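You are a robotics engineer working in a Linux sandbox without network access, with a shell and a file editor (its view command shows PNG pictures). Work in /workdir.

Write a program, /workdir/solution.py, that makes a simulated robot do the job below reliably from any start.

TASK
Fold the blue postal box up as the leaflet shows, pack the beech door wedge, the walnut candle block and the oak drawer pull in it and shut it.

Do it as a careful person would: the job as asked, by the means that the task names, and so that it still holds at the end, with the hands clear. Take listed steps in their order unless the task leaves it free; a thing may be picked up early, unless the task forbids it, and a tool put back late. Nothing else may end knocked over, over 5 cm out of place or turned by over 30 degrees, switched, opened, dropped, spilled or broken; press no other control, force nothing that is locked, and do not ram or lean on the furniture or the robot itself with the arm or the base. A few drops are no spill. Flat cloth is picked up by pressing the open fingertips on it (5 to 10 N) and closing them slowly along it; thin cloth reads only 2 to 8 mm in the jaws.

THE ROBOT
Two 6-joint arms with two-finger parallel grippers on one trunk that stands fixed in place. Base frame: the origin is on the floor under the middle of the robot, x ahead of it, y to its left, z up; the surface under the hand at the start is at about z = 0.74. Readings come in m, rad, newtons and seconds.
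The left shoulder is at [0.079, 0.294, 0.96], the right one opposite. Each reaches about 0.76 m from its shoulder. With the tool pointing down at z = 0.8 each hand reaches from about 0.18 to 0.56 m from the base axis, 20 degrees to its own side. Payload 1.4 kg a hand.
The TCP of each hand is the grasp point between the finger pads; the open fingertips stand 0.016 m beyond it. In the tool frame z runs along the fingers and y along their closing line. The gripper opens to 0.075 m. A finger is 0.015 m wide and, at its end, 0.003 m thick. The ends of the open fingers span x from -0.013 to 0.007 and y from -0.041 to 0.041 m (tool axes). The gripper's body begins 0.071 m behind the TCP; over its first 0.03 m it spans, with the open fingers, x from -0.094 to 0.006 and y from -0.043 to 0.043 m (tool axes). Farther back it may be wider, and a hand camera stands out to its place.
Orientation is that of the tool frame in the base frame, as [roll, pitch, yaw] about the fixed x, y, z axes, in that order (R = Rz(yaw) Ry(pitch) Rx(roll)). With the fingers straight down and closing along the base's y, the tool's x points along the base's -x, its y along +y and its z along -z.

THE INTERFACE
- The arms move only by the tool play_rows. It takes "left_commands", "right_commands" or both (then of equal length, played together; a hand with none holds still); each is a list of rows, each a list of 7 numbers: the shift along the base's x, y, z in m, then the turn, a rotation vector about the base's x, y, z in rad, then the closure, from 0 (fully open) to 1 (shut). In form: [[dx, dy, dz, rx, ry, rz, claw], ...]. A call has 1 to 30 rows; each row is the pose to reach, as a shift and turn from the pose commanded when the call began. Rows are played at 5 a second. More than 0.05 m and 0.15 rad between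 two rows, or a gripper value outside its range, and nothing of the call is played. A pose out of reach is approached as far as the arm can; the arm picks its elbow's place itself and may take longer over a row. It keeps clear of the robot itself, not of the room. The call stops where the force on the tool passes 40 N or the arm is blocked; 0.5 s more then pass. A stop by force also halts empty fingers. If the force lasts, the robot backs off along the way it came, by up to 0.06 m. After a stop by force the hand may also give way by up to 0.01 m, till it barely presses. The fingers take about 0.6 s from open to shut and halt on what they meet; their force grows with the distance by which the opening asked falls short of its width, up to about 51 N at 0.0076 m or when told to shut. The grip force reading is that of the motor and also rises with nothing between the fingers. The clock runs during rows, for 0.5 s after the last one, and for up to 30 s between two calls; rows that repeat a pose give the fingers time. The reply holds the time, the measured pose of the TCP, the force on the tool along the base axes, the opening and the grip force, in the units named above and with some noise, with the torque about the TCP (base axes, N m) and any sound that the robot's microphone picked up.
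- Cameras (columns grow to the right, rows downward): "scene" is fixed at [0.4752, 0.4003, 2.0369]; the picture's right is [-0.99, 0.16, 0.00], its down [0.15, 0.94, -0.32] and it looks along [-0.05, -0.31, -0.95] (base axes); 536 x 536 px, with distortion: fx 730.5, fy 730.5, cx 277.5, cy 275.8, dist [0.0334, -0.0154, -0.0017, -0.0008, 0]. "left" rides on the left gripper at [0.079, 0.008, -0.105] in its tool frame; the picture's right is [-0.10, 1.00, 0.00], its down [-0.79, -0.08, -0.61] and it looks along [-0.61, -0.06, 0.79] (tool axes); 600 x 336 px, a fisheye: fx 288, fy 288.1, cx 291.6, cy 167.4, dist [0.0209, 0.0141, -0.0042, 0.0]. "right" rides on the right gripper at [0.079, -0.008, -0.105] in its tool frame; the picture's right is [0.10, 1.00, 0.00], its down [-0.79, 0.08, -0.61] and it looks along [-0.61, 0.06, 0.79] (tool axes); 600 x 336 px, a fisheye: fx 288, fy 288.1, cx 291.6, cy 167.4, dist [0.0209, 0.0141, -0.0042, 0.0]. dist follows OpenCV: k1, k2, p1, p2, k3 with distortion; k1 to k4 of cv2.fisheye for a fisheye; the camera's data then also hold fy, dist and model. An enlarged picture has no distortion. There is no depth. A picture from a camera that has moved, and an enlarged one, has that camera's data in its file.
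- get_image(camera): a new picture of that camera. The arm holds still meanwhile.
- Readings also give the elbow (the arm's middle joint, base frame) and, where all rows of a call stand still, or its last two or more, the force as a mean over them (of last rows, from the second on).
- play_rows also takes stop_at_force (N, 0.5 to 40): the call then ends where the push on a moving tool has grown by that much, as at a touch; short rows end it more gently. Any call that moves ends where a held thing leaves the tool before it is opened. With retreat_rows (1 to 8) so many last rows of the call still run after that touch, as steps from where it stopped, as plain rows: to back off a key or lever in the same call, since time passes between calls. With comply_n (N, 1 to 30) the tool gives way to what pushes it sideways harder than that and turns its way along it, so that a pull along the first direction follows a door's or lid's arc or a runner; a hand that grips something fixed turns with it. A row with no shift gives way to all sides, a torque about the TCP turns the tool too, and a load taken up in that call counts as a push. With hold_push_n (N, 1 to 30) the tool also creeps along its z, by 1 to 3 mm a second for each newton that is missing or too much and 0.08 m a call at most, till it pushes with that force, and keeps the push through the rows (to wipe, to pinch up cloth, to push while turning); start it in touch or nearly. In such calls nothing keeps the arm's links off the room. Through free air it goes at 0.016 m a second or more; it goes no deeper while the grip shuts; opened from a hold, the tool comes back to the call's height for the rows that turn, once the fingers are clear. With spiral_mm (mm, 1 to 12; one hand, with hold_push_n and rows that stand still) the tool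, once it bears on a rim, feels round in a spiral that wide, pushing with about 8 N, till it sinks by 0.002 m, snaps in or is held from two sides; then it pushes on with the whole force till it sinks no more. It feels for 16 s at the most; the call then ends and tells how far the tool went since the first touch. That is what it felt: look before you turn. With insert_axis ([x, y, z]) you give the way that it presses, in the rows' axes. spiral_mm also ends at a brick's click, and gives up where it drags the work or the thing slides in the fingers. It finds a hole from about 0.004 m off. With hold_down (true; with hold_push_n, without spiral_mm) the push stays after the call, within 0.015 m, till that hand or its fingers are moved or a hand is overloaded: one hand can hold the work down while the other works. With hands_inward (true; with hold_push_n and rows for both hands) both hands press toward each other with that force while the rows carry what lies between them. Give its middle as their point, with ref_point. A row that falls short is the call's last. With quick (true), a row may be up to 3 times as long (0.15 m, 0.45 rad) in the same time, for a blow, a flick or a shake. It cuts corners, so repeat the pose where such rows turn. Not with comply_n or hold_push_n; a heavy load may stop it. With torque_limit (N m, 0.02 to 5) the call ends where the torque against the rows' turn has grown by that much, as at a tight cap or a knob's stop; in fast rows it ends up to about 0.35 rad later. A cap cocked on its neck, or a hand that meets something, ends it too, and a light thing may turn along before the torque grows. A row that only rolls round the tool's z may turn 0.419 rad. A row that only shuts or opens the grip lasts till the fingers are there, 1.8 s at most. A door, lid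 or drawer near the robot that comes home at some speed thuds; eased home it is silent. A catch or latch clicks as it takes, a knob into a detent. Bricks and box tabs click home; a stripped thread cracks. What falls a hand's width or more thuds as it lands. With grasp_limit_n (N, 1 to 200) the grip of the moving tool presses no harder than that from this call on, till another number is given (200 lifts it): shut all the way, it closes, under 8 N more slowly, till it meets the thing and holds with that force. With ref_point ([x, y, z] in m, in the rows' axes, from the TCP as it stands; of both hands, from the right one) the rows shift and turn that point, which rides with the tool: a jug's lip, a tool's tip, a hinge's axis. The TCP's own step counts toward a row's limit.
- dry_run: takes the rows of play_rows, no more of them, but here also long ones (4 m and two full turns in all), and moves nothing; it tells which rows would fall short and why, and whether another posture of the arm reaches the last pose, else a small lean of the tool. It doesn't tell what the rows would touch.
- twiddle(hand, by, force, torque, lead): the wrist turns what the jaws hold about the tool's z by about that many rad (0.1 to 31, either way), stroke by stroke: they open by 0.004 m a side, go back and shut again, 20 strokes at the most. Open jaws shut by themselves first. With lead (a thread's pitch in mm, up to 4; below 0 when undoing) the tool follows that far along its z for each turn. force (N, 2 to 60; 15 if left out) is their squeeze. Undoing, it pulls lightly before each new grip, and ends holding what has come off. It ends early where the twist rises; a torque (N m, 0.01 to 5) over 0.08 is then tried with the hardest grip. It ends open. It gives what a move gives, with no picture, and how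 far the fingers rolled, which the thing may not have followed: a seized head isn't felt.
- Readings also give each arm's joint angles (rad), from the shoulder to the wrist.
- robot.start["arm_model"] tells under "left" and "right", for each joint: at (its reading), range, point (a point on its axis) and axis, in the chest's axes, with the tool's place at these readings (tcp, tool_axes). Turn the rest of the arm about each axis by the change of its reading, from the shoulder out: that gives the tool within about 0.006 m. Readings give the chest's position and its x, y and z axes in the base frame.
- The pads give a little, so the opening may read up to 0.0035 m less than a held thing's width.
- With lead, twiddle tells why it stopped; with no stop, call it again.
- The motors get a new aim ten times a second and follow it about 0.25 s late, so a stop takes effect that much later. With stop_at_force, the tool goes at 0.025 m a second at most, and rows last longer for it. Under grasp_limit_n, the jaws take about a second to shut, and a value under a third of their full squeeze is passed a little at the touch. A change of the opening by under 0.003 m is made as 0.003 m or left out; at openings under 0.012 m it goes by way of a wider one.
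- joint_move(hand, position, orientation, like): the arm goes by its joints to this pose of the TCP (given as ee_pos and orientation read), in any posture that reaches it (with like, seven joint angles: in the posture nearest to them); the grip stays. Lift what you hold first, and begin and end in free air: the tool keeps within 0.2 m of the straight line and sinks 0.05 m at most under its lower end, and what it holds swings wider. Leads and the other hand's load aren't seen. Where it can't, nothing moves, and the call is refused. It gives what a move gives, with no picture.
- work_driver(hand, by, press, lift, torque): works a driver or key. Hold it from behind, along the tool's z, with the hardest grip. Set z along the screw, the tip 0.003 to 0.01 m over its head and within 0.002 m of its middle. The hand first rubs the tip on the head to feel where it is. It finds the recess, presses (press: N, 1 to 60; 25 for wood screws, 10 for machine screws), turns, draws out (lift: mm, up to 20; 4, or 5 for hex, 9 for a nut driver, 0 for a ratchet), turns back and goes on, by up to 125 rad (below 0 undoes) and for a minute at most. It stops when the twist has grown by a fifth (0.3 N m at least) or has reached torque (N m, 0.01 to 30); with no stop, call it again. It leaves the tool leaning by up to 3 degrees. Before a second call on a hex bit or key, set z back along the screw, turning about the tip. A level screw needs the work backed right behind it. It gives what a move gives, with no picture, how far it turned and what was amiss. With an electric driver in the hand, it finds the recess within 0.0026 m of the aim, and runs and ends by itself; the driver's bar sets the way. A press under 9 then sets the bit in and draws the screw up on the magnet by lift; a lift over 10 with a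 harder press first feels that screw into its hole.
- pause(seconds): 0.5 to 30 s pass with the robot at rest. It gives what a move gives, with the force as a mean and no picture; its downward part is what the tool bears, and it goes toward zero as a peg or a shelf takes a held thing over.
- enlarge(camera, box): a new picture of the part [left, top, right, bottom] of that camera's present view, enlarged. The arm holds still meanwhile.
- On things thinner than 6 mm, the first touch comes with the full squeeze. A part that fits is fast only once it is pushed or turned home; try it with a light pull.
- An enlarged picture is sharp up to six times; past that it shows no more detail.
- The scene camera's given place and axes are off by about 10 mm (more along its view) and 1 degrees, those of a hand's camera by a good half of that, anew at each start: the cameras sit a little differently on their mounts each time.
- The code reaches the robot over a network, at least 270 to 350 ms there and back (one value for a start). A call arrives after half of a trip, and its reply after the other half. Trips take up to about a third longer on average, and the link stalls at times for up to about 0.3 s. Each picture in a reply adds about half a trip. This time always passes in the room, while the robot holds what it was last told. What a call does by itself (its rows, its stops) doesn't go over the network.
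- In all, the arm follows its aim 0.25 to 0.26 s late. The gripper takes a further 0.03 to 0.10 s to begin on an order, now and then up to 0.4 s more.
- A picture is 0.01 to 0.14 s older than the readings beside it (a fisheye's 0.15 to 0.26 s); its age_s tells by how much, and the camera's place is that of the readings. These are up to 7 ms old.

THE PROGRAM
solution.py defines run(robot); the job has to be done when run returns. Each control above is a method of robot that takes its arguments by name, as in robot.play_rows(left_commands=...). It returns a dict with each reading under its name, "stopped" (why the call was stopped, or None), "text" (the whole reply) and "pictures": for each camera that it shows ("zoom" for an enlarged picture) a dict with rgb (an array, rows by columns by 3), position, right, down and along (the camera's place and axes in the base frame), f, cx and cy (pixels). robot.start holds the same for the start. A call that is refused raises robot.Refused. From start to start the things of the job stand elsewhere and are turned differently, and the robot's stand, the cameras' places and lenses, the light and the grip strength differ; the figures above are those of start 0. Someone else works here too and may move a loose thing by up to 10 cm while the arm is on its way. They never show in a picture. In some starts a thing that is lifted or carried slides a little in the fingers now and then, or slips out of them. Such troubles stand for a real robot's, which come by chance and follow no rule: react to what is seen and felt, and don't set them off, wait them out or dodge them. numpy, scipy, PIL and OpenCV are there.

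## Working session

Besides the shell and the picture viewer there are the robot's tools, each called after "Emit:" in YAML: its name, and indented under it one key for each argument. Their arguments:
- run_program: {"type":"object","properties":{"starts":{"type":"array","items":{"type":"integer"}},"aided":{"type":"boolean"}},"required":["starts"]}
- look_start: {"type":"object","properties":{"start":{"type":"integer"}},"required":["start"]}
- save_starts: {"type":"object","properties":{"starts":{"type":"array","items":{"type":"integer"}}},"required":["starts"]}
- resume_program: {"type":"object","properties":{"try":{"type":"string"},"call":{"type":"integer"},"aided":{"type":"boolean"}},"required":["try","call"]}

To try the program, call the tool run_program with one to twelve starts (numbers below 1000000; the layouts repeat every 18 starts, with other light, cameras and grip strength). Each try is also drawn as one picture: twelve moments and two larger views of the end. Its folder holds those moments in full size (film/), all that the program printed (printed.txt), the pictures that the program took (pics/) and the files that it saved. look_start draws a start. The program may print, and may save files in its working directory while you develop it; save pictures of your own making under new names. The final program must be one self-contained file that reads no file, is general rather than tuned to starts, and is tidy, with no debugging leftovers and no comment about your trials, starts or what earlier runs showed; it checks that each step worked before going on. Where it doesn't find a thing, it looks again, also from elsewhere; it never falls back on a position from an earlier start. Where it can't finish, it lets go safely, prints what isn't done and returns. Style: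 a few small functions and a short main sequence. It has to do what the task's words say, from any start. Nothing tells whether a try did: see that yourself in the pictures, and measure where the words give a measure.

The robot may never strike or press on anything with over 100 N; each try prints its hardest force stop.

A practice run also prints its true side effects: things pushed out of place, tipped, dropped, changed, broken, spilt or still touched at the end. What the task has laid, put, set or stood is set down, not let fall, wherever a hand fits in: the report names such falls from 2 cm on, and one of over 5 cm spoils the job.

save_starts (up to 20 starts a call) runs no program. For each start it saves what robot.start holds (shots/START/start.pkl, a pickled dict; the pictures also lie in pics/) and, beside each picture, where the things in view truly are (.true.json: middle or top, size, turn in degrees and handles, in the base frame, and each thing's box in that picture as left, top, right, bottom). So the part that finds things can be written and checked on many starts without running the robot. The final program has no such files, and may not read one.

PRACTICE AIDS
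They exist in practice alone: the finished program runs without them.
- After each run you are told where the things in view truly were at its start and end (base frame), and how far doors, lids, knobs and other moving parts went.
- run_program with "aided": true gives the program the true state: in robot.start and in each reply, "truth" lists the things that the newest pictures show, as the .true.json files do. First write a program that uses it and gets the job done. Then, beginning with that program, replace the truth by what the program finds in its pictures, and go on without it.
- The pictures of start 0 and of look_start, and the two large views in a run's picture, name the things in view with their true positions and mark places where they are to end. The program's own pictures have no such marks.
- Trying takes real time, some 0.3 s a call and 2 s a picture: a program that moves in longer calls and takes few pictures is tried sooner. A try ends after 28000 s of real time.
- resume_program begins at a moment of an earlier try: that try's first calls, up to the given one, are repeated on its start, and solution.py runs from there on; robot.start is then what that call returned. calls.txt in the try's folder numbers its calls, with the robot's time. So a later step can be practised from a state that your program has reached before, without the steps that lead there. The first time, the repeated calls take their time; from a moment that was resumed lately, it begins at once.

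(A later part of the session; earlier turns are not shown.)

```bash
cd /workdir; cat src/e_see.py src/i_bench.py
```

```text
# ---------------------------------------------------------------- finding things on the table

TABLE_MIDDLE, TABLE_SPAN = np.array([0.52, 0, 0]), np.array([0.42, 0.66, np.pi])


def grid(span, step):
    return np.stack(np.meshgrid(*[d * np.arange(-round(s / d), round(s / d) + 1) for s, d in zip(span, step)]), -1).reshape(-1, 3)


def search(score, places, step, rounds=4, keep=6):
    """The place (x, y, yaw) with the best score, sought on ever finer grids round the best of some places."""
    for k in range(1, rounds + 2):
        scores = np.concatenate([score(flat_pose(*part.T)) for part in np.array_split(places, len(places) // 4000 + 1)])
        best = places[np.argsort(-scores)[:keep]]
        places = np.unique((best[:, None] + grid(np.ones(3), np.ones(3)) * step / 2 ** k).reshape(-1, 3).round(5), axis=0)
    return flat_pose(*best[0]), scores.max()


def place_of(T):
    return np.r_[T[:2, 3], azimuth(T[:3, 0])]


def find_box(views, box, middle=TABLE_MIDDLE, span=TABLE_SPAN):
    """Where a box folded like this one covers the most blue and the least wood."""
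    flat = np.stack(np.meshgrid(np.arange(-0.13, 0.14, 0.026), np.arange(-0.18, 0.33, 0.025), 0), -1).reshape(-1, 3)
    points = np.vstack([apply(inv(box.T) @ T, flat[(flat[:, :2] @ sides[:, :2].T < sides[:, 2]).all(1)])
                        for T, sides in zip(box.frames(), BOUNDS)])

    def score(T):
        return sum(np.nansum(view.read(view.card, apply(T, points)), -1) for view in views) / len(points)
    step = np.array([0.03, 0.03, rad(12)])
    T, share = search(score, middle + grid(span, step), step)
    return Box(T, box.angles) if share > 0.2 else None


LEAFLET_FACE = pose(about(0, -rad(30)))
DRAWINGS = np.array([[x, 0, z] for z in (0.14, 0.225) for x in (-0.152, -0.051, 0.051, 0.152)] + [[-0.101, 0, 0.05], [0.101, 0, 0.05]])


def find_leaflet(view):
    """The block that the leaflet's stand fills, if it is found by the bluish drawings on its face."""
    drawings = apply(LEAFLET_FACE, DRAWINGS)
    paper = apply(LEAFLET_FACE, DRAWINGS[:, None] + [[-0.04, 0, 0.038], [0.04, 0, 0.038], [-0.048, 0, -0.035], [0.048, 0, -0.035]])
    hue = blurred(view.hue, 0.008 / view.grain(flat_pose(*TABLE_MIDDLE)[:3, 3]))

    def score(T):
        around = view.read(hue, apply(T, paper.reshape(-1, 3))).reshape(len(T), -1, 4)
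        stands_out = view.read(hue, apply(T, drawings)) - np.sort(around, -1)[..., 2]
        return np.nansum(stands_out.clip(-0.05, [0.12] * 8 + [0.4] * 2), -1)
    step = np.array([0.025, 0.025, rad(8)])
    places = TABLE_MIDDLE + grid(TABLE_SPAN + [0.06, 0.1, 0], step) + 0.15 * X
    facing = ((view.T[:3, 3] - flat_pose(*places.T)[:, :3, 3]) * (flat_pose(*places.T) @ LEAFLET_FACE)[:, :3, 1]).sum(1) < 0
    T, match = search(score, places[facing], step, keep=20)
    log("leaflet", place_of(T), match)
    return [(T @ LEAFLET_FACE, np.array([-0.215, 0, 0]), np.array([0.215, 0.17, 0.305]))] if match > 0.5 else []


SIZES = {"beech": (0.1, 0.032, 0.028), "walnut": (0.054, 0.054, 0.028), "oak": (0.1, 0.022, 0.028)}
CUBE = np.array([[x, y, z] for x in (-0.5, 0.5) for y in (-0.5, 0.5) for z in (0, 1)])
CUBE_EDGES = np.array([(a, a + d) for a in range(8) for d in (1, 2, 4) if not a & d])


def item_corners(name):
    corners = CUBE * SIZES[name]
    if name == "beech":
        corners[[5, 7], 2] = 0.005
    if name == "oak":
        corners[::2, 2] = 0.013
    return corners


def item_match(view, name, T):
    """How well an item's outline at poses T parts its colour from the ground: 1 at the best."""
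    corners = apply(T, item_corners(name))
    a, b = corners[:, CUBE_EDGES[:, 0]], corners[:, CUBE_EDGES[:, 1]]
    across = np.cross(a - view.T[:3, 3], b - view.T[:3, 3])
    sides = across @ np.swapaxes(corners - view.T[:3, 3], 1, 2)
    outward = (sides.max(-1) < 1e-9) * 1.0 - (sides.min(-1) > -1e-9)
    length = np.linalg.norm(across, axis=-1) * np.abs(outward)
    order = np.argsort(-length)[:, :7, None]
    a, b, across = (np.take_along_axis(v, order, 1)[:, :, None] for v in (a, b, unit(across) * outward[..., None]))
    points = a + (b - a) * np.linspace(0.12, 0.88, 5)[:, None]
    across = across * np.maximum(1.3 * view.grain(points), 0.0015)[..., None]
    image = view.brown if name == "walnut" else view.yellow
    inner, outer = view.read(image, points - across), view.read(image, points + across).clip(0)
    step = np.tanh(4 * (inner - outer) / (np.abs(inner) + outer + 0.03))
    length = np.take_along_axis(length, order[..., 0], 1)
    return (np.nan_to_num(step).mean(-1) * length).sum(-1) / (np.where(np.isnan(step), 0.3, 1).mean(-1) * length).sum(-1)


def past_walls(view, box, point):
    """The view, with the colours of wood left out where it shows the grey robot, or panels of the box that stand before a point."""
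    grey = cv2.morphologyEx(np.uint8(np.abs(view.hue) < 0.07), cv2.MORPH_OPEN, np.ones((5, 5)))
    hidden = cv2.dilate(grey, np.ones((3, 3)))
    for k, T in enumerate(box.frames()):
        if np.prod(apply(inv(T), [point + 0.014 * Z, view.T[:3, 3]])[:, 2]) < 0:
            cv2.fillConvexPoly(hidden, np.int32(hull(project(view.picture, view.T, apply(T, EDGES[OWNERS == k, :3])))), 1)
    view.yellow[hidden > 0] = view.brown[hidden > 0] = np.nan
    return view


def fit_item(views, name, middle, span, taken=(), trust=0):
    """The pose within a span of some place, and off the blocks taken, at which an item matches the views best, and its match in each.

    A pose far from that place must match better by trust."""
    def score(T):
        moved = np.linalg.norm(apply(T, item_corners(name)) - apply(flat_pose(*middle), item_corners(name)), axis=-1).mean(-1)
        return sum(item_match(view, name, T) for view in views) - trust * np.tanh(moved / 0.012) ** 2
    step = np.array([0.006, 0.006, rad(12)])
    places = middle + grid(np.minimum(span, [1, 1, np.pi / {"beech": 1, "oak": 2, "walnut": 4}[name]]), step)
    T, _ = search(score, places[gaps((flat_pose(*places.T)[:, :3, 3], 0), taken) > 0.008], step, 3, 20)
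    return T, [item_match(view, name, T[None])[0] for view in views]


def like_wood(name, lighter, redder, yellower):
    """How like an item's wood a colour is that differs so much from the bench round it, in logarithms."""
    if name == "walnut":
        return ramp(lighter, -0.25, -0.5) * ramp(redder, 0, 0.08)
    if name == "oak":
        return ramp(lighter, -0.9, -0.5) * ramp(yellower, 0.2, 0.35)
    return ramp(lighter, 0.08, 0.25) * ramp(yellower - 0.4 * redder, 0, 0.06) * ramp(yellower + 0.5 * redder, 0.42, 0.3)


def from_above(view, height):
    """Points of a level plane over the table, their lightness, redness and yellowness, and which have the bench's colour."""
    x, y = np.meshgrid(*[np.arange(m - s, m + s, 0.004) for m, s in zip(TABLE_MIDDLE[:2], TABLE_SPAN + 0.06)])
    top = np.stack([x, y, TABLE + height + 0 * x], -1)
    r, g, b = (np.log(np.nan_to_num(view.read(colour, top)) + 2) for colour in view.colours)
    bench = (np.abs(r - g - 0.18) < 0.12) & (np.abs(g - b - 0.21) < 0.13) & (np.abs(r - 2 * g + b + 0.02) < 0.1)
    return top, np.stack([g, r - g, g - b], -1), np.float32(bench & (g > np.median(np.r_[g[bench], 5]) - 0.45))


def hull(points):
    return cv2.convexHull(np.float32(points[:, :2]))[:, 0].astype(float)


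def inside(polygon, points):
    """How far points lie inside a convex polygon."""
    inward = unit(np.roll(polygon, -1, 0) - polygon)[:, ::-1] * [-1, 1]
    return (points[..., :2] @ inward.T - (polygon * inward).sum(1)).min(-1)


def find_table(view, known):
    """The outline of the table round some points that are known to be on it."""
    top, _, bench = from_above(view, 0)
    within = inside(hull(known), top)
    broad = (blurred(bench, 2.5) > 0.85) & (within > -0.13)
    labels = cv2.connectedComponents(np.uint8(broad | (within > 0)))[1]
    return cv2.approxPolyDP(np.float32(hull(top[labels == labels.flat[within.argmax()]])), 0.004, True)[:, 0].astype(float)


def spot_item(view, name, taken):
    """The pose of an item on the bench, off the blocks taken, or None."""
    top, tones, bench = from_above(view, 0.02)
    share = blurred(bench, 12)
    ground = blurred(tones * bench[..., None], 12) / (share[..., None] + 1e-6)
    alike = like_wood(name, *cv2.split(tones - ground)) * (tones[..., 1] + tones[..., 2] > 0.2)
    likely = (blurred(alike, 3) - 1.6 * blurred(alike, 14)) * ramp(share, 0.15, 0.45) * (gaps((top, 0), taken) > 0.012)
    found = []
    for _ in range(3):
        spot, strength = top[np.unravel_index(likely.argmax(), likely.shape)], likely.max()
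        likely[np.linalg.norm(top - spot, axis=-1) < 0.07] = 0
        T, (match,) = fit_item([view], name, spot * [1, 1, 0], [0.024, 0.024, np.pi])
        found.append((strength * match, T))
    log("item", name, np.round([f[0] for f in found], 2))
    score, T = max(found, key=lambda f: f[0])
    return T if score > 0.1 else None


# ---------------------------------------------------------------- following the box

def outline(view, box, names):
    """Points of these panels' edges where a view should show blue card end: their places, the way out, their panels."""
    frames = box.frames()
    eye = apply(inv(frames), view.T[None, :3, 3])[:, 0]
    face = CARD * (eye[:, 2] > CARD / 2)
    picked = np.isin(OWNERS, [NAMES.index(name) for name in names])
    edges, owners = EDGES[picked], OWNERS[picked]
    T = frames[owners]
    points = apply(T, np.c_[edges[:, :2], face[owners]][:, None])[:, 0]
    outward = (T[:, :3, :3] @ edges[:, 3:6, None])[..., 0]
    across = view.across(points, np.cross(T[:, :3, 2], outward), outward)
    grain, sight = view.grain(points), view.T[:3, 3] - points

    def card_behind(aside):
        """How far behind each point the line of sight a little beside it first meets card."""
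        rays = apply(inv(frames), points + aside * grain[:, None] * across) - eye[:, None]
        share = (face - eye[:, 2])[:, None] / (rays[..., 2] + 1e-12)
        met = (((eye[:, None] + share[..., None] * rays)[..., :2] @ np.swapaxes(BOUNDS[..., :2], 1, 2)) < BOUNDS[:, None, :, 2]).all(-1)
        return (np.where(met & (share > 0), share, np.inf).min(0) - 1) * np.linalg.norm(sight, axis=1)
    inner, outer = card_behind(-2.5), card_behind(2.5)
    strip = edges[:, 6] * CARD * (outward * unit(sight)).sum(1) / grain
    clear = (inner > -0.008) & np.isfinite(inner) & (np.isinf(outer) | (outer > 0.008) & (strip > 2))
    clear &= np.isfinite(view.read(view.hue, points))
    return points[clear], across[clear] * grain[clear, None], owners[clear]


def blue_ends(view, points, across, reach):
    """How many pixels beyond each point the blue ends; nan where it doesn't within reach."""
    steps = np.arange(-reach - 3, reach + 3.01, 0.5)
    pixels = project(view.picture, view.T, points[:, None] + across[:, None] * steps[:, None])
    blue, hue = sample(view.blue, pixels), sample(view.hue, pixels)
    before, fall, after = (blue[:, k:k - 12] - blue[:, k + 4:k - 8] for k in (3, 4, 5))
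    ends = (hue[:, 1:-11] > 0.14) & (np.minimum(hue[:, 9:-3], hue[:, 11:-1]) < -0.02) & (fall > 6) & (fall >= before) & (fall > after)
    offsets = np.where(ends, steps[6:-6] + 0.25 * (before - after) / np.minimum(before - 2 * fall + after, -1e-6), np.inf)
    nearest = offsets[np.arange(len(points)), np.abs(offsets).argmin(1)]
    return np.where(np.isfinite(nearest), nearest, np.nan)


def fit_box(views, box, spread, reaches, names=NAMES):
    """Moves the box (x, y, yaw), its creases and the cameras, each by about its spread, till edges and pictures agree.

    Gives the box, the views, the covariance of all these figures, and each edge point's panel and misfit."""
    spread = np.r_[spread, np.repeat([view.doubt for view in views], 3)]
    x, seen, now = np.zeros(len(spread)), [copy(view) for view in views], box
    for reach in reaches:
        creases = np.array([now.T @ now.crease(name) for name in NAMES[1:]])
        rows, offsets, panels = [], [], []
        for k, view in enumerate(seen):
            points, across, owners = outline(view, now, names)
            pull, cameras = across / (across ** 2).sum(1, keepdims=True), np.zeros((len(points), len(views), 6))
            cameras[:, k] = -np.c_[pull, np.cross(points - view.T[:3, 3], pull)]
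            folds = -(np.cross(points[:, None] - creases[:, :3, 3], pull[:, None]) * creases[:, :3, 1]).sum(-1) * MOVES[owners]
            rows.append(np.c_[pull[:, :2], np.cross(points - now.T[:3, 3], pull)[:, 2], folds, cameras.reshape(-1, 6 * len(views))])
            offsets.append(blue_ends(view, points, across, reach))
            panels.append(owners)
        rows, offsets = np.vstack(rows), np.concatenate(offsets)
        misfit = offsets
        for _ in range(5):
            weights = np.nan_to_num(1 / (1 + (4 * misfit / reach) ** 2)) / max(1, reach / 3) ** 2
            doubt = inv((rows.T * weights) @ rows + np.diag(spread ** -2.0))
            change = doubt @ ((rows.T * weights) @ np.nan_to_num(offsets) - x / spread ** 2)
            misfit = offsets - rows @ change
        x += change
        now = Box(flat_pose(*place_of(box.T) + x[:3]), {name: box.angles[name] + by for name, by in zip(NAMES[1:], x[3:])})
        for view, first, by in zip(seen, views, x[2 + len(NAMES):].reshape(-1, 6)):
            view.T = pose(turn(by[3:]) @ first.T[:3, :3], first.T[:3, 3] + by[:3])
    return now, seen, doubt, np.concatenate(panels), misfit


def sight_blank(view, blank):
    """The true pose of a camera that sees the flat blank, and the root of its certainty; None if nothing fits."""
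    rough = find_box([view], blank, place_of(blank.T), [0.06, 0.06, rad(12)])
    if rough is None:
        return None
    _, (seen,), doubt, _, misfit = fit_box([view], rough, np.full(2 + len(NAMES), 1e-6), (24, 16, 10, 6, 4, 3, 2))
    log("sight", len(misfit), (np.abs(misfit) < 1).sum(), np.nanmedian(np.abs(misfit)))
    if (np.abs(misfit) < 1).sum() < 50 or np.nanmedian(np.abs(misfit)) > 0.4:
        return None
    axes = np.kron(np.eye(2), seen.T[:3, :3])
    doubt = axes.T @ doubt[-6:, -6:] @ axes * 0.5 + np.diag(np.repeat([0.0005, 0.002], 3) ** 2)
    return blank.T @ inv(rough.T) @ seen.T, np.linalg.cholesky(inv(doubt)).T


def edge_match(views, box, names):
    """How many points of these panels' edges the views bear out, less some for those they speak against.

    Points that lie together in a picture share their vote."""
    total, picked = 0, np.isin(OWNERS, [NAMES.index(name) for name in names])
    edges = apply(box.frames()[OWNERS[picked]], EDGES[picked, None, :3])
    for view in views:
        total -= 0.5 * np.nansum(view.read(view.bare, edges))
        points, across, _ = outline(view, box, names)
        inner, outer = (view.read(view.card, points + side * across) for side in (-4, 3))
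        off, pixels = blue_ends(view, points, across, 3), project(view.picture, view.T, points)
        crowd = np.exp(-((pixels[:, None] - pixels) ** 2).sum(-1) / CROWD).sum(1)
< truncated lines 269-278 >
...se else 0.7) for name in NAMES[1:]]]
    now, seen = fit_box(views, box.folded(locked), np.r_[spread[:3], spread[3:] / 3], (24, 14, 8, 5), set(NAMES) - moving)[:2]
    now = now.folded(max(guesses, default={}, key=lambda guess: edge_match(seen, now.folded(guess), moving)
                         - 2 * sum(abs(guess[name] - box.angles[name]) for name in guess)))
    now, _, _, _, misfit = fit_box(views, now, spread, (8, 5, 3, 2))
    return now.folded({name: max(angle, 0) for name, angle in now.angles.items()}), (np.abs(misfit) < 1.5).sum() / (len(misfit) + 30)


# ---------------------------------------------------------------- measuring the arms

FINGER_ENDS = np.array([[0.0055, -0.039, -0.002], [0.0055, 0.039, -0.002]])


def fingertip_pixels(arm, pictures):
    """The open fingers' grey ends, which stay put while blue card and wood move behind them."""
    colour = np.percentile([np.abs(p["rgb"][..., 2] - p["rgb"][..., 0].astype(float)) for p in pictures], 70, axis=0)
    ends = []
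    for x, y in project(pictures[0], arm.mount, FINGER_ENDS).astype(int):
        patch = cv2.resize(colour[y - 30:y + 40, x - 35:x + 35], None, fx=4, fy=4, interpolation=cv2.INTER_CUBIC)
        _, labels, stats, _ = cv2.connectedComponentsWithStats(np.uint8(patch < np.percentile(patch, 60) / 2))
        rows, columns = np.nonzero(labels == 1 + stats[1:, 4].argmax())
        top = rows < rows.min() + 6
        ends.append([x - 35 + (columns[top].mean() + 0.5) / 4 - 0.5, y - 30 + rows.min() / 4 - 0.5])
    return np.array(ends)


def fit_arms(tours, blank):
    """The blank's pose and the arms' errors with which all their views of it agree, and the mean misfit."""
    def misfit(x):
        seen_from = inv(flat_pose(*x[:3]))
        out = [x[3:], (x[:3] - blank) / [0.04, 0.04, 0.05]]
        for (arm, (sights, picture, pixels)), error in zip(tours.items(), x[3:].reshape(-1, 6, 6) * ARM_SPREAD):
            q, way, seen, root = (np.array(column) for column in zip(*sights))
            mount = arm.mount @ small_pose(error[2])
            off = inv(seen) @ seen_from @ arm.tip(q, way, error) @ mount
            out.append((root @ np.c_[off[:, :3, 3], turn_of(off[:, :3, :3])][..., None]).ravel())
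            out.append((project(picture, mount, FINGER_ENDS) - pixels).ravel() / 0.4)
        return np.concatenate(out)
    x, scale = np.r_[blank, np.zeros(36 * len(tours))], np.r_[0.01, 0.01, 0.02, np.ones(36 * len(tours))]
    for loss in ("soft_l1", "cauchy"):
        fit = least_squares(misfit, x, loss=loss, f_scale=2.5, max_nfev=20, x_scale=scale)
        x = fit.x
    log("fit", fit.cost, len(fit.fun), fit.x[:3], np.abs(fit.fun).max(), np.flatnonzero(np.abs(fit.fun) > 4))
    return flat_pose(*fit.x[:3]), fit.x[3:].reshape(-1, 6, 6) * ARM_SPREAD, fit.cost / len(fit.fun)


# ---------------------------------------------------------------- the bench

HOME = np.array([0.4, 0.0])      # where the middle of the blank is best worked on


def grown(block, by):
    return block[0], block[1] - by, block[2] + by


def item_block(name, T):
    return T, SIZES[name] * np.array([-0.5, -0.5, 0]), SIZES[name] * np.array([0.5, 0.5, 1])


class Bench:
    """The hands, and what is known of the things before them."""

    def __init__(self, robot):
        self.hands = Hands(robot)
        self.scene = np.eye(4)           # takes the scene camera's given pose to its true one
        self.box, self.guesses = Box(flat_pose(*TABLE_MIDDLE)), []      # guesses: angles that the next look may find
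        self.locked = {}                 # angles of the creases that the folded walls hold fast
        self.bends = Counter()           # how often each panel was bent all the way
        self.items, self.packed = {}, {}                                # poses on the table, and in the box
        self.leaflet, self.table, self.mirrors = [], None, [1, -1]
        self.margin = 0.03               # round all things, for as long as the arms' errors aren't known
        self.rng, self.whim = np.random.default_rng(0), 0.001           # whim: how much chance has to say in a plan

    def things(self, but=None):
        blocks = self.leaflet + [item_block(name, T) for name, T in self.items.items() if name != but]
        return [CHEST, COLUMN] + [grown(block, self.margin) for block in blocks]

    def contents(self):
        return [item_block(name, self.box.T @ T) for name, T in self.packed.items()]

    def scene_view(self, points=None, doubt=(0.003, 0.001)):
        """The scene camera's view, enlarged round some points if they are given."""
        picture = self.hands.robot.start["pictures"]["scene"]
        size = np.array(picture["rgb"].shape[1::-1])
        if points is None:
            picture = self.hands.picture("scene")
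        else:
            pixels = project(picture, self.scene @ camera_pose(picture), points)
            half = np.clip(np.ptp(pixels, axis=0).max() / 2 + 12, 45, size.min() / 2)
            middle = np.clip((pixels.min(0) + pixels.max(0)) / 2, half, size - half)
            picture = self.hands.enlarged(np.r_[middle - half, middle + half])
        return View(picture, self.scene @ camera_pose(picture), doubt)

    def hand_view(self, arm):
        self.hands.restate(arm)
        return View(self.hands.picture(arm.side), arm.camera(), (0.0007, 0.003))

    def expect(self, name, likely, low, high):
        """Tells the next look at what angle a crease is likely to rest, and between which ones for sure."""
        self.box.angles[name] = likely
        self.guesses = [{name: angle} for angle in np.arange(max(low, 0), high, 0.002 / min(depth(name) * len(family(name)), 0.12))]

    def look(self, arm=None):
        """Finds the box's place and angles anew, above all as a hand in free air sees them; gives how far it has moved."""
        views = [self.hand_view(arm)] if arm else []
        views.append(self.scene_view(apply(self.box.T, self.box.corners())))
        box, share = track(views, self.box, self.guesses, self.locked)
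        if share < 0.45:
            views.append(self.scene_view())
            rough = find_box(views, self.box, place_of(self.box.T), [0.15, 0.15, rad(48)])
            box, share = max([(box, share)] + [track(views, rough, self.guesses, self.locked) for _ in [rough] if rough], key=lambda found: found[1])
        if share < 0.2:
            raise Failed("the box isn't to be seen")
        moved = np.abs(apply(inv(self.box.T) @ box.T, self.box.corners()) - self.box.corners()).max()
        self.box, self.guesses = box, []
        return moved

    def travel(self, poses, widths=None):
        """Takes hands through free air to poses, or to joint angles."""
        goals = {arm: arm.solve(T)[0] if np.ndim(T) == 2 else T for arm, T in poses.items()}
        self.hands.swing(route(self.hands.arms, goals, widths or {}, self.things(), self.box.blocks(), self.rng), widths)

    def stand_by(self):
        self.travel({arm: standby(arm) for arm in self.hands.arms})

    def let_go(self):
        """Takes both hands back from whatever they touch, and out of the way."""
        for arm in self.hands.arms:
            if arm.tip()[2, 3] < TABLE + 0.12:
                self.hands.grip(arm, arm.width + 0.012, grasp_limit_n=200)
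                with suppress(Failed):
                    self.hands.withdraw(arm, HOVER)
        self.stand_by()

    def plan_at(self, T, task):
        """The best plan for a task with the box standing at T."""
        return choose(self.hands.arms, Box(T, self.box.angles), self.things(), self.table, task)

    def free_ways(self, starts, ends, slack=0.001):
        """Whether the box can slide in a straight line from each of some places (x, y, yaw) to the other."""
        edges = apply(flat_pose(*np.linspace(starts, ends, 9).T), self.box.edges())
        clear = np.array([gaps((edges, 0.01), [grown(block, -0.01 * (X + Y))]).min(-1) for block in self.things()])
        return (clear >= np.minimum(clear[..., :1], [0] + [0.015] * 7 + [0.025]) - slack).all((0, -1))

    def places(self):
        """Where the box can slide to, what speaks against each place, and the first stop on the way there."""
        here = place_of(self.box.T)
        spots = np.r_[HOME, here[2]] + grid([0.14, 0.27, rad(72)], [0.02, 0.03, rad(12)])
        spots = spots[inside(self.table, apply(flat_pose(*spots.T), self.box.corners(["floor"]))).min(-1) > 0]
        spots = spots[gaps((apply(flat_pose(*spots.T), self.box.corners()), 0), self.things()).min(-1) > 0.015]
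        direct = self.free_ways(here, spots)
        stops, ways = spots.copy(), np.where(direct, np.linalg.norm((spots - here) * [1, 1, 0.2], axis=1), np.inf)
        for k in self.rng.permutation(np.flatnonzero(direct))[:12]:
            onward = 0.15 + ways[k] + np.linalg.norm((spots - spots[k]) * [1, 1, 0.2], axis=1)
            better = np.flatnonzero(onward < ways)
            better = better[self.free_ways(spots[k], spots[better])]
            stops[better], ways[better] = spots[k], onward[better]
        T, stops, ways = (values[ways < np.inf] for values in (flat_pose(*spots.T), flat_pose(*stops.T), ways))
        astray = np.linalg.norm(apply(T, [0.04 * Y])[:, 0, :2] - HOME, axis=1) + 0.2 * np.abs(T[:, 0, 1])
        return T, 0.025 * (ways + astray - astray.min(initial=1)), stops

    def better_place(self, task, room, enough):
        """Where the box is worth sliding next for a task that has so much room now, or None."""
        places, costs, stops = self.places()
        best = min(room + 0.003, enough) - 0.02 * (room < 0), None
        hope = np.minimum(hopes(self.hands.arms, places, self.table, task.works), 0.014) - costs
        for k in np.argsort(-hope)[:50]:
            if hope[k] < best[0] + 0.002:
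                break
            there = self.plan_at(places[k], task).room
            if there > room + 0.002 and min(there, 0.014) - costs[k] > best[0]:
                best = min(there, 0.014) - costs[k], stops[k]
        return best[1]

    def plan(self, task):
        """The best plan for a task, if need be after the box is slid to a better place."""
        task = task._replace(works=[work._replace(cost=work.cost + self.rng.uniform(0, self.whim)) for work in task.works])
        plan = self.plan_at(self.box.T, task)
        for enough in np.minimum(task.enough, [1, 0.001, 0.001, 0.001]):
            log("plan", task.moving[:1], plan.room, describe(plan))
            if plan.room >= enough or (place := self.better_place(task, plan.room, enough)) is None:
                break
            slide(self, place)
            plan = self.plan_at(self.box.T, task)
        if plan.room < -0.006:
            raise Failed("the hands have no room")
        return plan

    def begin(self, plan, gap=0):
        """Brings the working hand to its start, and has the other one press the card down or keep away."""
        arm, other, first = plan.arm, self.hands.other(plan.arm), plan.work.strokes[0]
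        aside = standby(other) if plan.hold is None else backed(self.box.T @ plan.hold, HOVER)
        self.travel({arm: self.box.T @ first.poses[0], other: aside}, {arm: first.widths[0], other: gap})
        if self.look(arm) > 0.03:
            raise Failed("the box has been moved")
        if plan.hold is not None:
            down = self.box.T @ plan.hold
            self.hands.line(other, [raised(backed(down, 0.004), 0.005), down, down, down], 0.06, push=np.outer([0, -1, -5, -10], Z))

    def do(self, arm, s, **options):
        """Makes a stroke; one that ends in free air is taken to its end even after a stop."""
        poses = self.box.T @ s.poses
        reply = self.hands.line(arm, poses, s.speed, s.widths, wrench(s.pushes, self.box.T[:3, :3]), **options)
        if reply["stopped"] and not s.pushes[-1].any():
            self.hands.line(arm, [arm.tip(), poses[-1]], s.speed, s.widths[-1], **options)

    def do_both(self, strokes):
        """Takes both hands at once to the ends of their strokes."""
        self.hands.together({arm: (self.box.T @ s.poses[-1], s.widths[-1], wrench(s.pushes[-1], self.box.T[:3, :3]))
                             for arm, s in strokes.items()})

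    def place(self, arm, name, side=0):
        """Where a hand's fingertips are in the frame of a crease: their middle, or the inner (-1) or outer (1) one."""
        T = inv(self.box.T @ self.box.crease(name)) @ arm.tip()
        return T[:3, 3] + side * T[:3, 1] * np.sign(T[0, 1]) * arm.width / 2 - corner_drop(T[:3, :3]) * Z

    def end(self, plan):
        """Has the holding hand let go, and looks at what has come of the work."""
        if plan.hold is not None:
            self.hands.withdraw(self.hands.other(plan.arm), HOVER)
        self.look(plan.arm)


def box_grips(bench):
    """Ways to take the box along, by a wall or by pressing on its floor: the fingertips' pose, opening and push."""
    box, grips = bench.box, []
    turns = [upright(yaw) @ about(1, pitch) for yaw in (np.pi / 2, -np.pi / 2) for pitch in rad([0, 25, -25])]
    for wall in ("side+", "side-"):
        if box.angles[wall] > rad(70):
            grips += [(box.crease(wall) @ pose(R, arc(0.033, box.angles[wall], along)[0]), 0.028, 0, wall)
                      for R in turns for along in (0, 0.04, -0.04)]
    if not grips:
        grips = [(pose(about(2, yaw) @ R, [u, v, CARD + corner_drop(R)]), 0.06, 13, "floor")
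                 for R in turns for yaw in rad([0, 45, 90, 135]) for u, v in ((0, 0), (0.04, 0), (-0.04, 0), (0, 0.04))]
    return [(T, width, press) for T, width, press, held in grips
            if gaps(hand_balls(width, box.T @ T), box.blocks(set(PANELS) - {held}) + bench.contents()).min() > 0.001]


def slide(bench, goal):
    """Slides the box to another place, unless a look shows that something has got in the way."""
    def way():
        return inv(bench.box.T) @ between(bench.box.T, goal, np.linspace(0, 1, 7))
    review(bench)
    here, works = place_of(bench.box.T), []
    if not bench.free_ways(here, here + wrap(place_of(goal) - here), 0.005):
        return
    for grip, width, press in box_grips(bench):
        poses = np.array([raised(grip, 0.05), *(way() @ grip), raised(way()[-1] @ grip, 0.05)])
        works.append(Work([Stroke(poses, np.full(9, width), wrench(np.outer([0] + [-press] * 7 + [0], Z)), 0.08)],
                          None, None, 0.002 * abs(grip[2, 0]), (grip, width, press)))
    plan = bench.plan(Task(works, NAMES, enough=-1))
    hands, arm, (grip, width, press) = bench.hands, plan.arm, plan.work.how
    bench.begin(plan)
    poses = bench.box.T @ way() @ grip
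    hands.line(arm, [raised(poses[0], 0.005), poses[0], poses[0]], 0.07, push=np.outer([0, 0.2, 1], -press * Z))
    if not press:
        hands.grip(arm, 0, grasp_limit_n=15)
    bench.box.T = goal
    hands.line(arm, poses, 0.07, push=press * (0.25 * unit(poses[-1, :3, 3] - poses[0, :3, 3] + 0.01 * Z) - Z))
    hands.grip(arm, width, grasp_limit_n=200)
    hands.withdraw(arm, 0.05)
    bench.look(arm)
```

```bash
cd /workdir; sed -n 262,282p src/e_see.py; cat src/dev.py; cat my/ov.sh my/r.sh; ls runs 2>/dev/null | tail -3; ls -d */ | head -30
```

```text
    edges = apply(box.frames()[OWNERS[picked]], EDGES[picked, None, :3])
    for view in views:
        total -= 0.5 * np.nansum(view.read(view.bare, edges))
        points, across, _ = outline(view, box, names)
        inner, outer = (view.read(view.card, points + side * across) for side in (-4, 3))
        off, pixels = blue_ends(view, points, across, 3), project(view.picture, view.T, points)
        crowd = np.exp(-((pixels[:, None] - pixels) ** 2).sum(-1) / CROWD).sum(1)
        total += (np.where(np.isnan(off), -0.4 * ((inner < -0.5) | (outer > 0.5)), 1 - (off / 4) ** 2) / crowd).sum()
    return total


def track(views, box, guesses, locked):
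    """The box as the views show it, and the share of its edges that fit; guesses tell at what other angles it may be."""
    unsure = {name for guess in guesses for name in guess}
    moving = {name for crease in unsure for name in family(crease)}
    loose = {name for name in NAMES if abs(box.angles[name]) > 0.08 and name not in locked} | unsure
    spread = np.r_[0.015, 0.015, 0.08, [rad(4 if name in loose else 0.7) for name in NAMES[1:]]]
    now, seen = fit_box(views, box.folded(locked), np.r_[spread[:3], spread[3:] / 3], (24, 14, 8, 5), set(NAMES) - moving)[:2]
    now = now.folded(max(guesses, default={}, key=lambda guess: edge_match(seen, now.folded(guess), moving)
                         - 2 * sum(abs(guess[name] - box.angles[name]) for name in guess)))
    now, _, _, _, misfit = fit_box(views, now, spread, (8, 5, 3, 2))


# ---------------------------------------------------------------- DEV
import pickle, time, os, traceback
np.set_printoptions(precision=3, suppress=True, linewidth=220)
_DEV = dict(calls=0, t=0.0, truth={}, last=None, G=None, seen=set(), help=False, dump=True, notes=True, t0=time.time())
def log(*a):
    line = f"[{_DEV['calls']} {_DEV['t']:.0f}s] " + " ".join(f"{x:.3f}" if isinstance(x, float) else str(x) for x in a)
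    with open("log.txt", "a") as f: f.write(line + "\n")
_NAMES = {'right side':'side+','left side':'side-','right front ear':'front ear+','left front ear':'front ear-','right back ear':'back ear+','left back ear':'back ear-',
 'front wall':'front','wall top':'rim','inner wall':'inner','back wall':'back','lid':'lid','lid flap':'flap','right lid wing':'wing+','left lid wing':'wing-'}
class Spy:
    def __init__(s, robot):
        s.r = robot; s.start = robot.start; s.Refused = robot.Refused; s.note(robot.start)
    def note(s, r):
        _DEV['t'] = r.get('t', _DEV['t']); _DEV['last'] = {k: v for k, v in r.items() if k != 'pictures'}
        _DEV['seen'] = set()
        for t in r.get('truth') or []:
            n = t['name'].replace('blue postal box ', ''); n = _NAMES.get(n, n); _DEV['truth'][n] = t; _DEV['seen'].add(n)
    def __getattr__(s, n):
        def f(**k):
            if _DEV['t'] - _DEV.get('step_t', 0) > 520: raise RuntimeError('dev cap')
            try: r = getattr(s.r, n)(**k)
            except s.Refused as e: _DEV['calls'] += 1; log('REFUSED', n, e); raise
            _DEV['calls'] += 1; s.note(r)
            ex = [l for l in r['text'].split('\n') if not l.startswith(('left', 'right', 't:', 'taken', 'chest', 'stops so')) or 'short' in l]
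            if any(ex) and n not in ('enlarge', 'get_image'): log('TEXT', ex)
            if n == 'joint_move': log('joint_move', k['hand'])
            return r
        return f
def tr(*names):
    T = _DEV['truth']; b = T.get('blue postal box')
    if not b: return ''
    now = {n: round(T[n]['now'], 1 if n in ('rim', 'inner') and T['inner']['now'] > 95 else None) for n in PANELS if n in T and 'inner' in T or n in T and n != 'rim'}; now['box'] = (*np.round(np.array(b['centre'][:2])*1e3).astype(int).tolist(), b['yaw'], b['tilt'])
    old = _DEV.get('told', {}) if not names else {}; _DEV['told'] = now
    return " ".join(f"{n.replace(' ear','E')}={v}{'' if n in _DEV['seen'] or n == 'box' else '?'}" for n, v in now.items() if v != old.get(n, 0))
def true_box():
    T = _DEV['truth']; b = T['blue postal box']
    ang = {n: rad(T[n]['now']) for n in PANELS if n in T}
    x0 = np.r_[b['centre'][:2], rad(b['yaw'])]
    m = Box(np.eye(4), ang); P = [np.zeros(2)]; Q = [b['centre'][:2]]
    for n in PANELS:
        if n in T and n in _DEV['seen'] and 'pivot' in T[n] and n[:4] != 'wing' and 'ear' not in n and abs(m.crease(n)[2,3]) < .003:
            P.append(m.crease(n)[:2, 3]); Q.append(T[n]['pivot'][:2])
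    P = np.c_[np.array(P), np.zeros(len(P))]
    x = least_squares(lambda x: np.r_[(apply(flat_pose(*x), P)[:, :2] - Q).ravel(), (x[2]-x0[2])*.05], x0).x
    return Box(flat_pose(*x), ang)
def true_items():
    G = np.eye(4) if _DEV['G'] is None else _DEV['G']
    return {n.split()[0]: G @ flat_pose(*t['centre'][:2], rad(t['yaw'])) for n, t in _DEV['truth'].items() if n.split()[0] in SIZES}
def keep(name, B):
    r = B.hands.robot; B.hands.robot = None
    pickle.dump((_DEV, B, {c: r.start['pictures'][c] for c in r.start['pictures']}), open(f"ck_{name}.pkl", "wb")); B.hands.robot = r
    log("CHECKPOINT", name, "call", _DEV['calls'], 'real %.0f' % (time.time() - _DEV['t0']), tr(1))
class _U(pickle.Unpickler):
    def find_class(s, m, n):
        return globals()[n] if n in globals() and isinstance(globals()[n], type) and not m.startswith(('numpy', 'scipy')) else super().find_class(m, n)
def load(path, robot):
    d, B, pics = _U(open(path, "rb")).load(); _DEV.update({k: v for k, v in d.items() if k not in ('help', 'dump', 'notes', 't0')})
    for a in B.hands.arms: a.error = np.vstack([a.error, np.zeros((6 - len(a.error), 6))])
    B.bends = getattr(B, 'bends', Counter())
    B.locked = getattr(B, 'locked', ROLLED if B.box.angles['inner'] > 1.4 else {})
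    B.hands.robot = Spy(robot); B.hands.robot.start = dict(robot.start, pictures=pics)
    return B
def publish():
    import sys, types
    m = types.ModuleType(Arm.__module__); m.__dict__.update(globals()); sys.modules[Arm.__module__] = m
def describe(plan):
    if plan.arm is None: return ''
    d=lambda T: "p%s cam %.0f lean %.0f to %.0f" % (np.round(T[:3,3]*1e3), np.degrees(azimuth(T[:3,0])), np.degrees(np.arccos(-T[2,2])), np.degrees(azimuth(-T[:3,2])))
    return plan.arm.side + ' ' + d(plan.work.strokes[0].poses[0]) + ('' if plan.hold is None else ' HOLD ' + d(plan.hold))
def _note(B, arm, s):
    p = apply(inv(B.box.T), arm.tip()[:3, 3])
    F = inv(B.box.T) @ arm.tip(arm.q - .12 * (arm.aim - arm.q), arm.way)
    if _DEV['notes']: log('  at', np.round(p*1e3).astype(int), 'off', np.round((p - s.poses[-1][:3, 3])*1e3).astype(int), 'flex', np.round((F[:3, 3] - s.poses[-1][:3, 3])*1e3).astype(int),
        np.round(np.degrees(turn_of(F[:3, :3] @ s.poses[-1][:3, :3].T))).astype(int), 'F', np.round(arm.force @ B.box.T[:3, :3]).astype(int), 'w%.0f' % (arm.width*1e3), tr())
_do, _both, _look, _track, _fit_item, _slide, _calibrate = Bench.do, Bench.do_both, Bench.look, track, fit_item, slide, calibrate
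def do_(B, arm, s, **k):
    r = _do(B, arm, s, **k); _note(B, arm, s); return r
def both_(B, strokes):
    _both(B, strokes)
    for arm, s in strokes.items(): _note(B, arm, s)
def raw(v): return (v.picture, v.T, v.doubt)
def truth_now():
    if 'blue postal box' not in _DEV['truth'] or _DEV['G'] is None: return None
    b = true_box(); return Box(_DEV['G'] @ b.T, b.angles)
def track(views, box, guesses, locked):
    t = time.process_time(); r = _track(views, box, guesses, locked)
    _DEV['tracked'] = ([raw(v) for v in views], box, guesses, r, time.process_time() - t); return r
def look_(B, arm=None):
    _DEV['seen_any'] = set(); prior = B.box
    try: moved = _look(B, arm)
    finally:
        T = truth_now(); views, box, guesses, (got, share), secs = _DEV.pop('tracked')
        if _DEV['dump']: pickle.dump((views, box, guesses, T, _DEV['seen'], got, share), open('look_%04d.pkl' % _DEV['calls'], 'wb'))
    if T is None:
        log('look share %.2f moved %.0f' % (share, moved*1e3), ' '.join('%s=%.0f' % (n.replace(' ear','E'), np.degrees(a)) for n, a in B.box.angles.items() if abs(a - _DEV.get('shown', {}).get(n, 0)) > rad(2))); _DEV['shown'] = dict(B.box.angles)
        return moved
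    e = place_of(inv(T.T) @ B.box.T); bad = {n: np.degrees(B.box.angles[n] - T.angles[n]) for n in NAMES[1:] if n in _DEV['seen']}
    far = np.abs(e * [1, 1, .1]).max() > .005 or any(abs(v) > (20 if n in ('rim', 'inner') else 8) for n, v in bad.items())
    log('LOOK' if far else 'look', 'share %.2f %.1fs moved %.0f err %.1f %.1f %.1f' % (share, secs, moved*1e3, e[0]*1e3, e[1]*1e3, np.degrees(e[2])),
        ' '.join('%s%+.0f' % (n.replace(' ear','E')+':', v) for n, v in bad.items() if abs(v) > (8 if n in ('rim', 'inner') else 2.5)), '|', tr())
    if far and _DEV['help']:
        B.box = Box(T.T, B.box.angles | {n: T.angles[n] for n in bad})
        moved = np.abs(apply(inv(prior.T) @ T.T, prior.corners()) - prior.corners()).max()
    return moved
def fit_item(views, name, middle, span, taken=(), trust=0):
    r = _fit_item(views, name, middle, span, taken, trust); T = true_items().get(name)
    if _DEV['G'] is not None and (len(views) > 1 or views[0].picture['f'] > 1000):
        if _DEV['dump']: pickle.dump(([raw(v) for v in views], name, middle, span, taken, T, r), open('item_%04d.pkl' % _DEV['calls'], 'wb'))
        if T is not None: log('   item err', name, np.round(place_of(inv(T) @ r[0]) * [1e3, 1e3, 57.3]), [(t['centre'][2], t.get('tilt')) for n, t in _DEV['truth'].items() if n.startswith(name)])
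    return r
_fit_arms = fit_arms
def fit_arms(tours, blank):
    if _DEV['dump']: pickle.dump((tours, blank), open('tours_%04d.pkl' % _DEV['calls'], 'wb'))
    return _fit_arms(tours, blank)
def slide(B, goal):
    log('SLIDE from', place_of(B.box.T) * [1, 1, 57.3], 'to', place_of(goal) * [1, 1, 57.3]); _DEV['slides'] = _DEV.get('slides', 0) + 1
    _slide(B, goal); log('slid', place_of(inv(goal) @ B.box.T) * [1e3, 1e3, 57.3])
Bench.do, Bench.do_both, Bench.look = do_, both_, look_
_print = print
def print(*a): log('PRINT', *a)
def steps(B, first, last=99):
    for k, (what, step) in list(enumerate(STEPS))[first:last + 1]:
        log('STEP', k, what); _DEV['step_t'] = _DEV['t']
        if not attempt(B, step): log('FAILED', what); return False
        if k == 0 and 'blue postal box' in _DEV['truth']:
            _DEV['G'] = B.box.T @ inv(true_box().T); log('G', place_of(inv(true_box().T) @ B.box.T) * [1e3, 1e3, 57.3], {n: np.round(place_of(inv(true_items().get(n, T)) @ T) * [1e3, 1e3, 57.3]) for n, T in B.items.items()})
        keep(str(k), B)
    if last > 10: B.let_go(); B.hands.picture('scene'); log('DONE', tr(1))
    return True
def auto(robot, more=99, last=99):
    import glob, re
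    if robot.start['t'] < 1: return steps(Bench(Spy(robot)), 0, min(more - 1, last))
    for f in sorted(glob.glob('/workdir/runs/*/log.txt'))[::-1]:
        for t, k in re.findall(r' (\d+)s\] CHECKPOINT (\d+)', open(f).read()):
            if abs(int(t) - robot.start['t']) < 3:
                path = f.replace('log.txt', 'ck_%s.pkl' % k); B = _U(open(path, 'rb')).load()[1]
                if all(np.abs(np.array(robot.start[a.side + '_joint angles'])[JOINTS] - a.q).max() < .01 for a in B.hands.arms):
                    B = load(path, robot); log('RESUMED', path); return steps(B, int(k) + 1, min(int(k) + more, last))
    log('no checkpoint')
def run(robot):
    publish()
    try: main(robot)
    except Exception: log(traceback.format_exc()); _print(traceback.format_exc()[-400:])
def why(arm, T, width, push, things, panels):
    q, margin = arm.solve(T); aim = q + arm.strain(q, push)
    balls, aimed = arm_balls(arm, q, width), arm_balls(arm, aim, width)
    lim = np.minimum(q - arm.range[:, 0], arm.range[:, 1] - q)
    parts = dict(joint=(np.minimum.reduce([margin, arm.margin(aim), 2.25 - q[..., 2]]) - .03) / 10, card=np.minimum(gaps(balls, panels), over_table(balls))[..., TIPS:].min(-1) + .004,
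        things=gaps(balls, things).min(-1) - .008, chest=gaps(aimed, [CHEST]).min(-1) - .008, give=(0.135 - np.linalg.norm(aimed[0][..., 0, :] - balls[0][..., 0, :], axis=-1)) / 2)
    k = min(parts, key=lambda k: parts[k].min()); i = parts[k].argmin()
    return '%s %.0f@%d%s' % (k, parts[k].min() * 1e3, i, ' j%d' % (lim[i].argmin() + 1 if lim[i].min() < .2 else 0) if k == 'joint' else '')
def whys(B, task, T=None, top=6):
    box = Box(B.box.T if T is None else T, B.box.angles); poses, widths, pushes = joined(task.works); out = []
    for arm in B.hands.arms:
        for k, w in enumerate(task.works):
            out.append((why(arm, box.T @ poses[k], widths[k], wrench(pushes[k], box.T[:3, :3]), B.things(), box.blocks(set(PANELS) - set(task.moving))), arm.side[0], k))
    return sorted(out, key=lambda o: -float(o[0].split()[1].split('@')[0]))[:top]
#!/bin/bash
for d in $(ls -d /workdir/runs/$1_start* | sort -V); do echo "== ${d##*start}: $(grep -E 'CHECKPOINT|PRINT|FAILED|Error' $d/log.txt | sed -E 's/.*CHECKPOINT ([0-9]+) call ([0-9]+).*/\1:\2/; s/.*PRINT (the |a )?(.{12}).*/!\2/; s/.*FAILED.*/FAILED/' | tr '\n' ' ' | cut -c1-260)"; done
#!/bin/bash
# usage: r.sh run step [nlines] [skip] : terse log of a step
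awk -v k="STEP $2" -v n=${3:-30} -v s=${4:-0} 'index($0,k){f=1} f && !/route|joint_move| bend |STEP/{if(++c>s) print; if(c>=n) exit}' /workdir/runs/$1/log.txt | sed -e 's/np.float64//g; s/array//g; s/  */ /g; s/\[ /[/g; s/ [0-9]*s\]/]/; s/\.0, 0)/)/; s/flex \[[^]]*\] \[[^]]*\] //; s/the force on the tool passed its limit at/force/; s/(the readings.*//; s/share //; s/frontE/fE/g; s/backE/bE/g; s/ HOLD.*//' | cut -c1-${5:-120}
076_start33
076_start36
076_start38
my/
pics/
runs/
shots/
src/
src_old/
src_old2/
start0/
```

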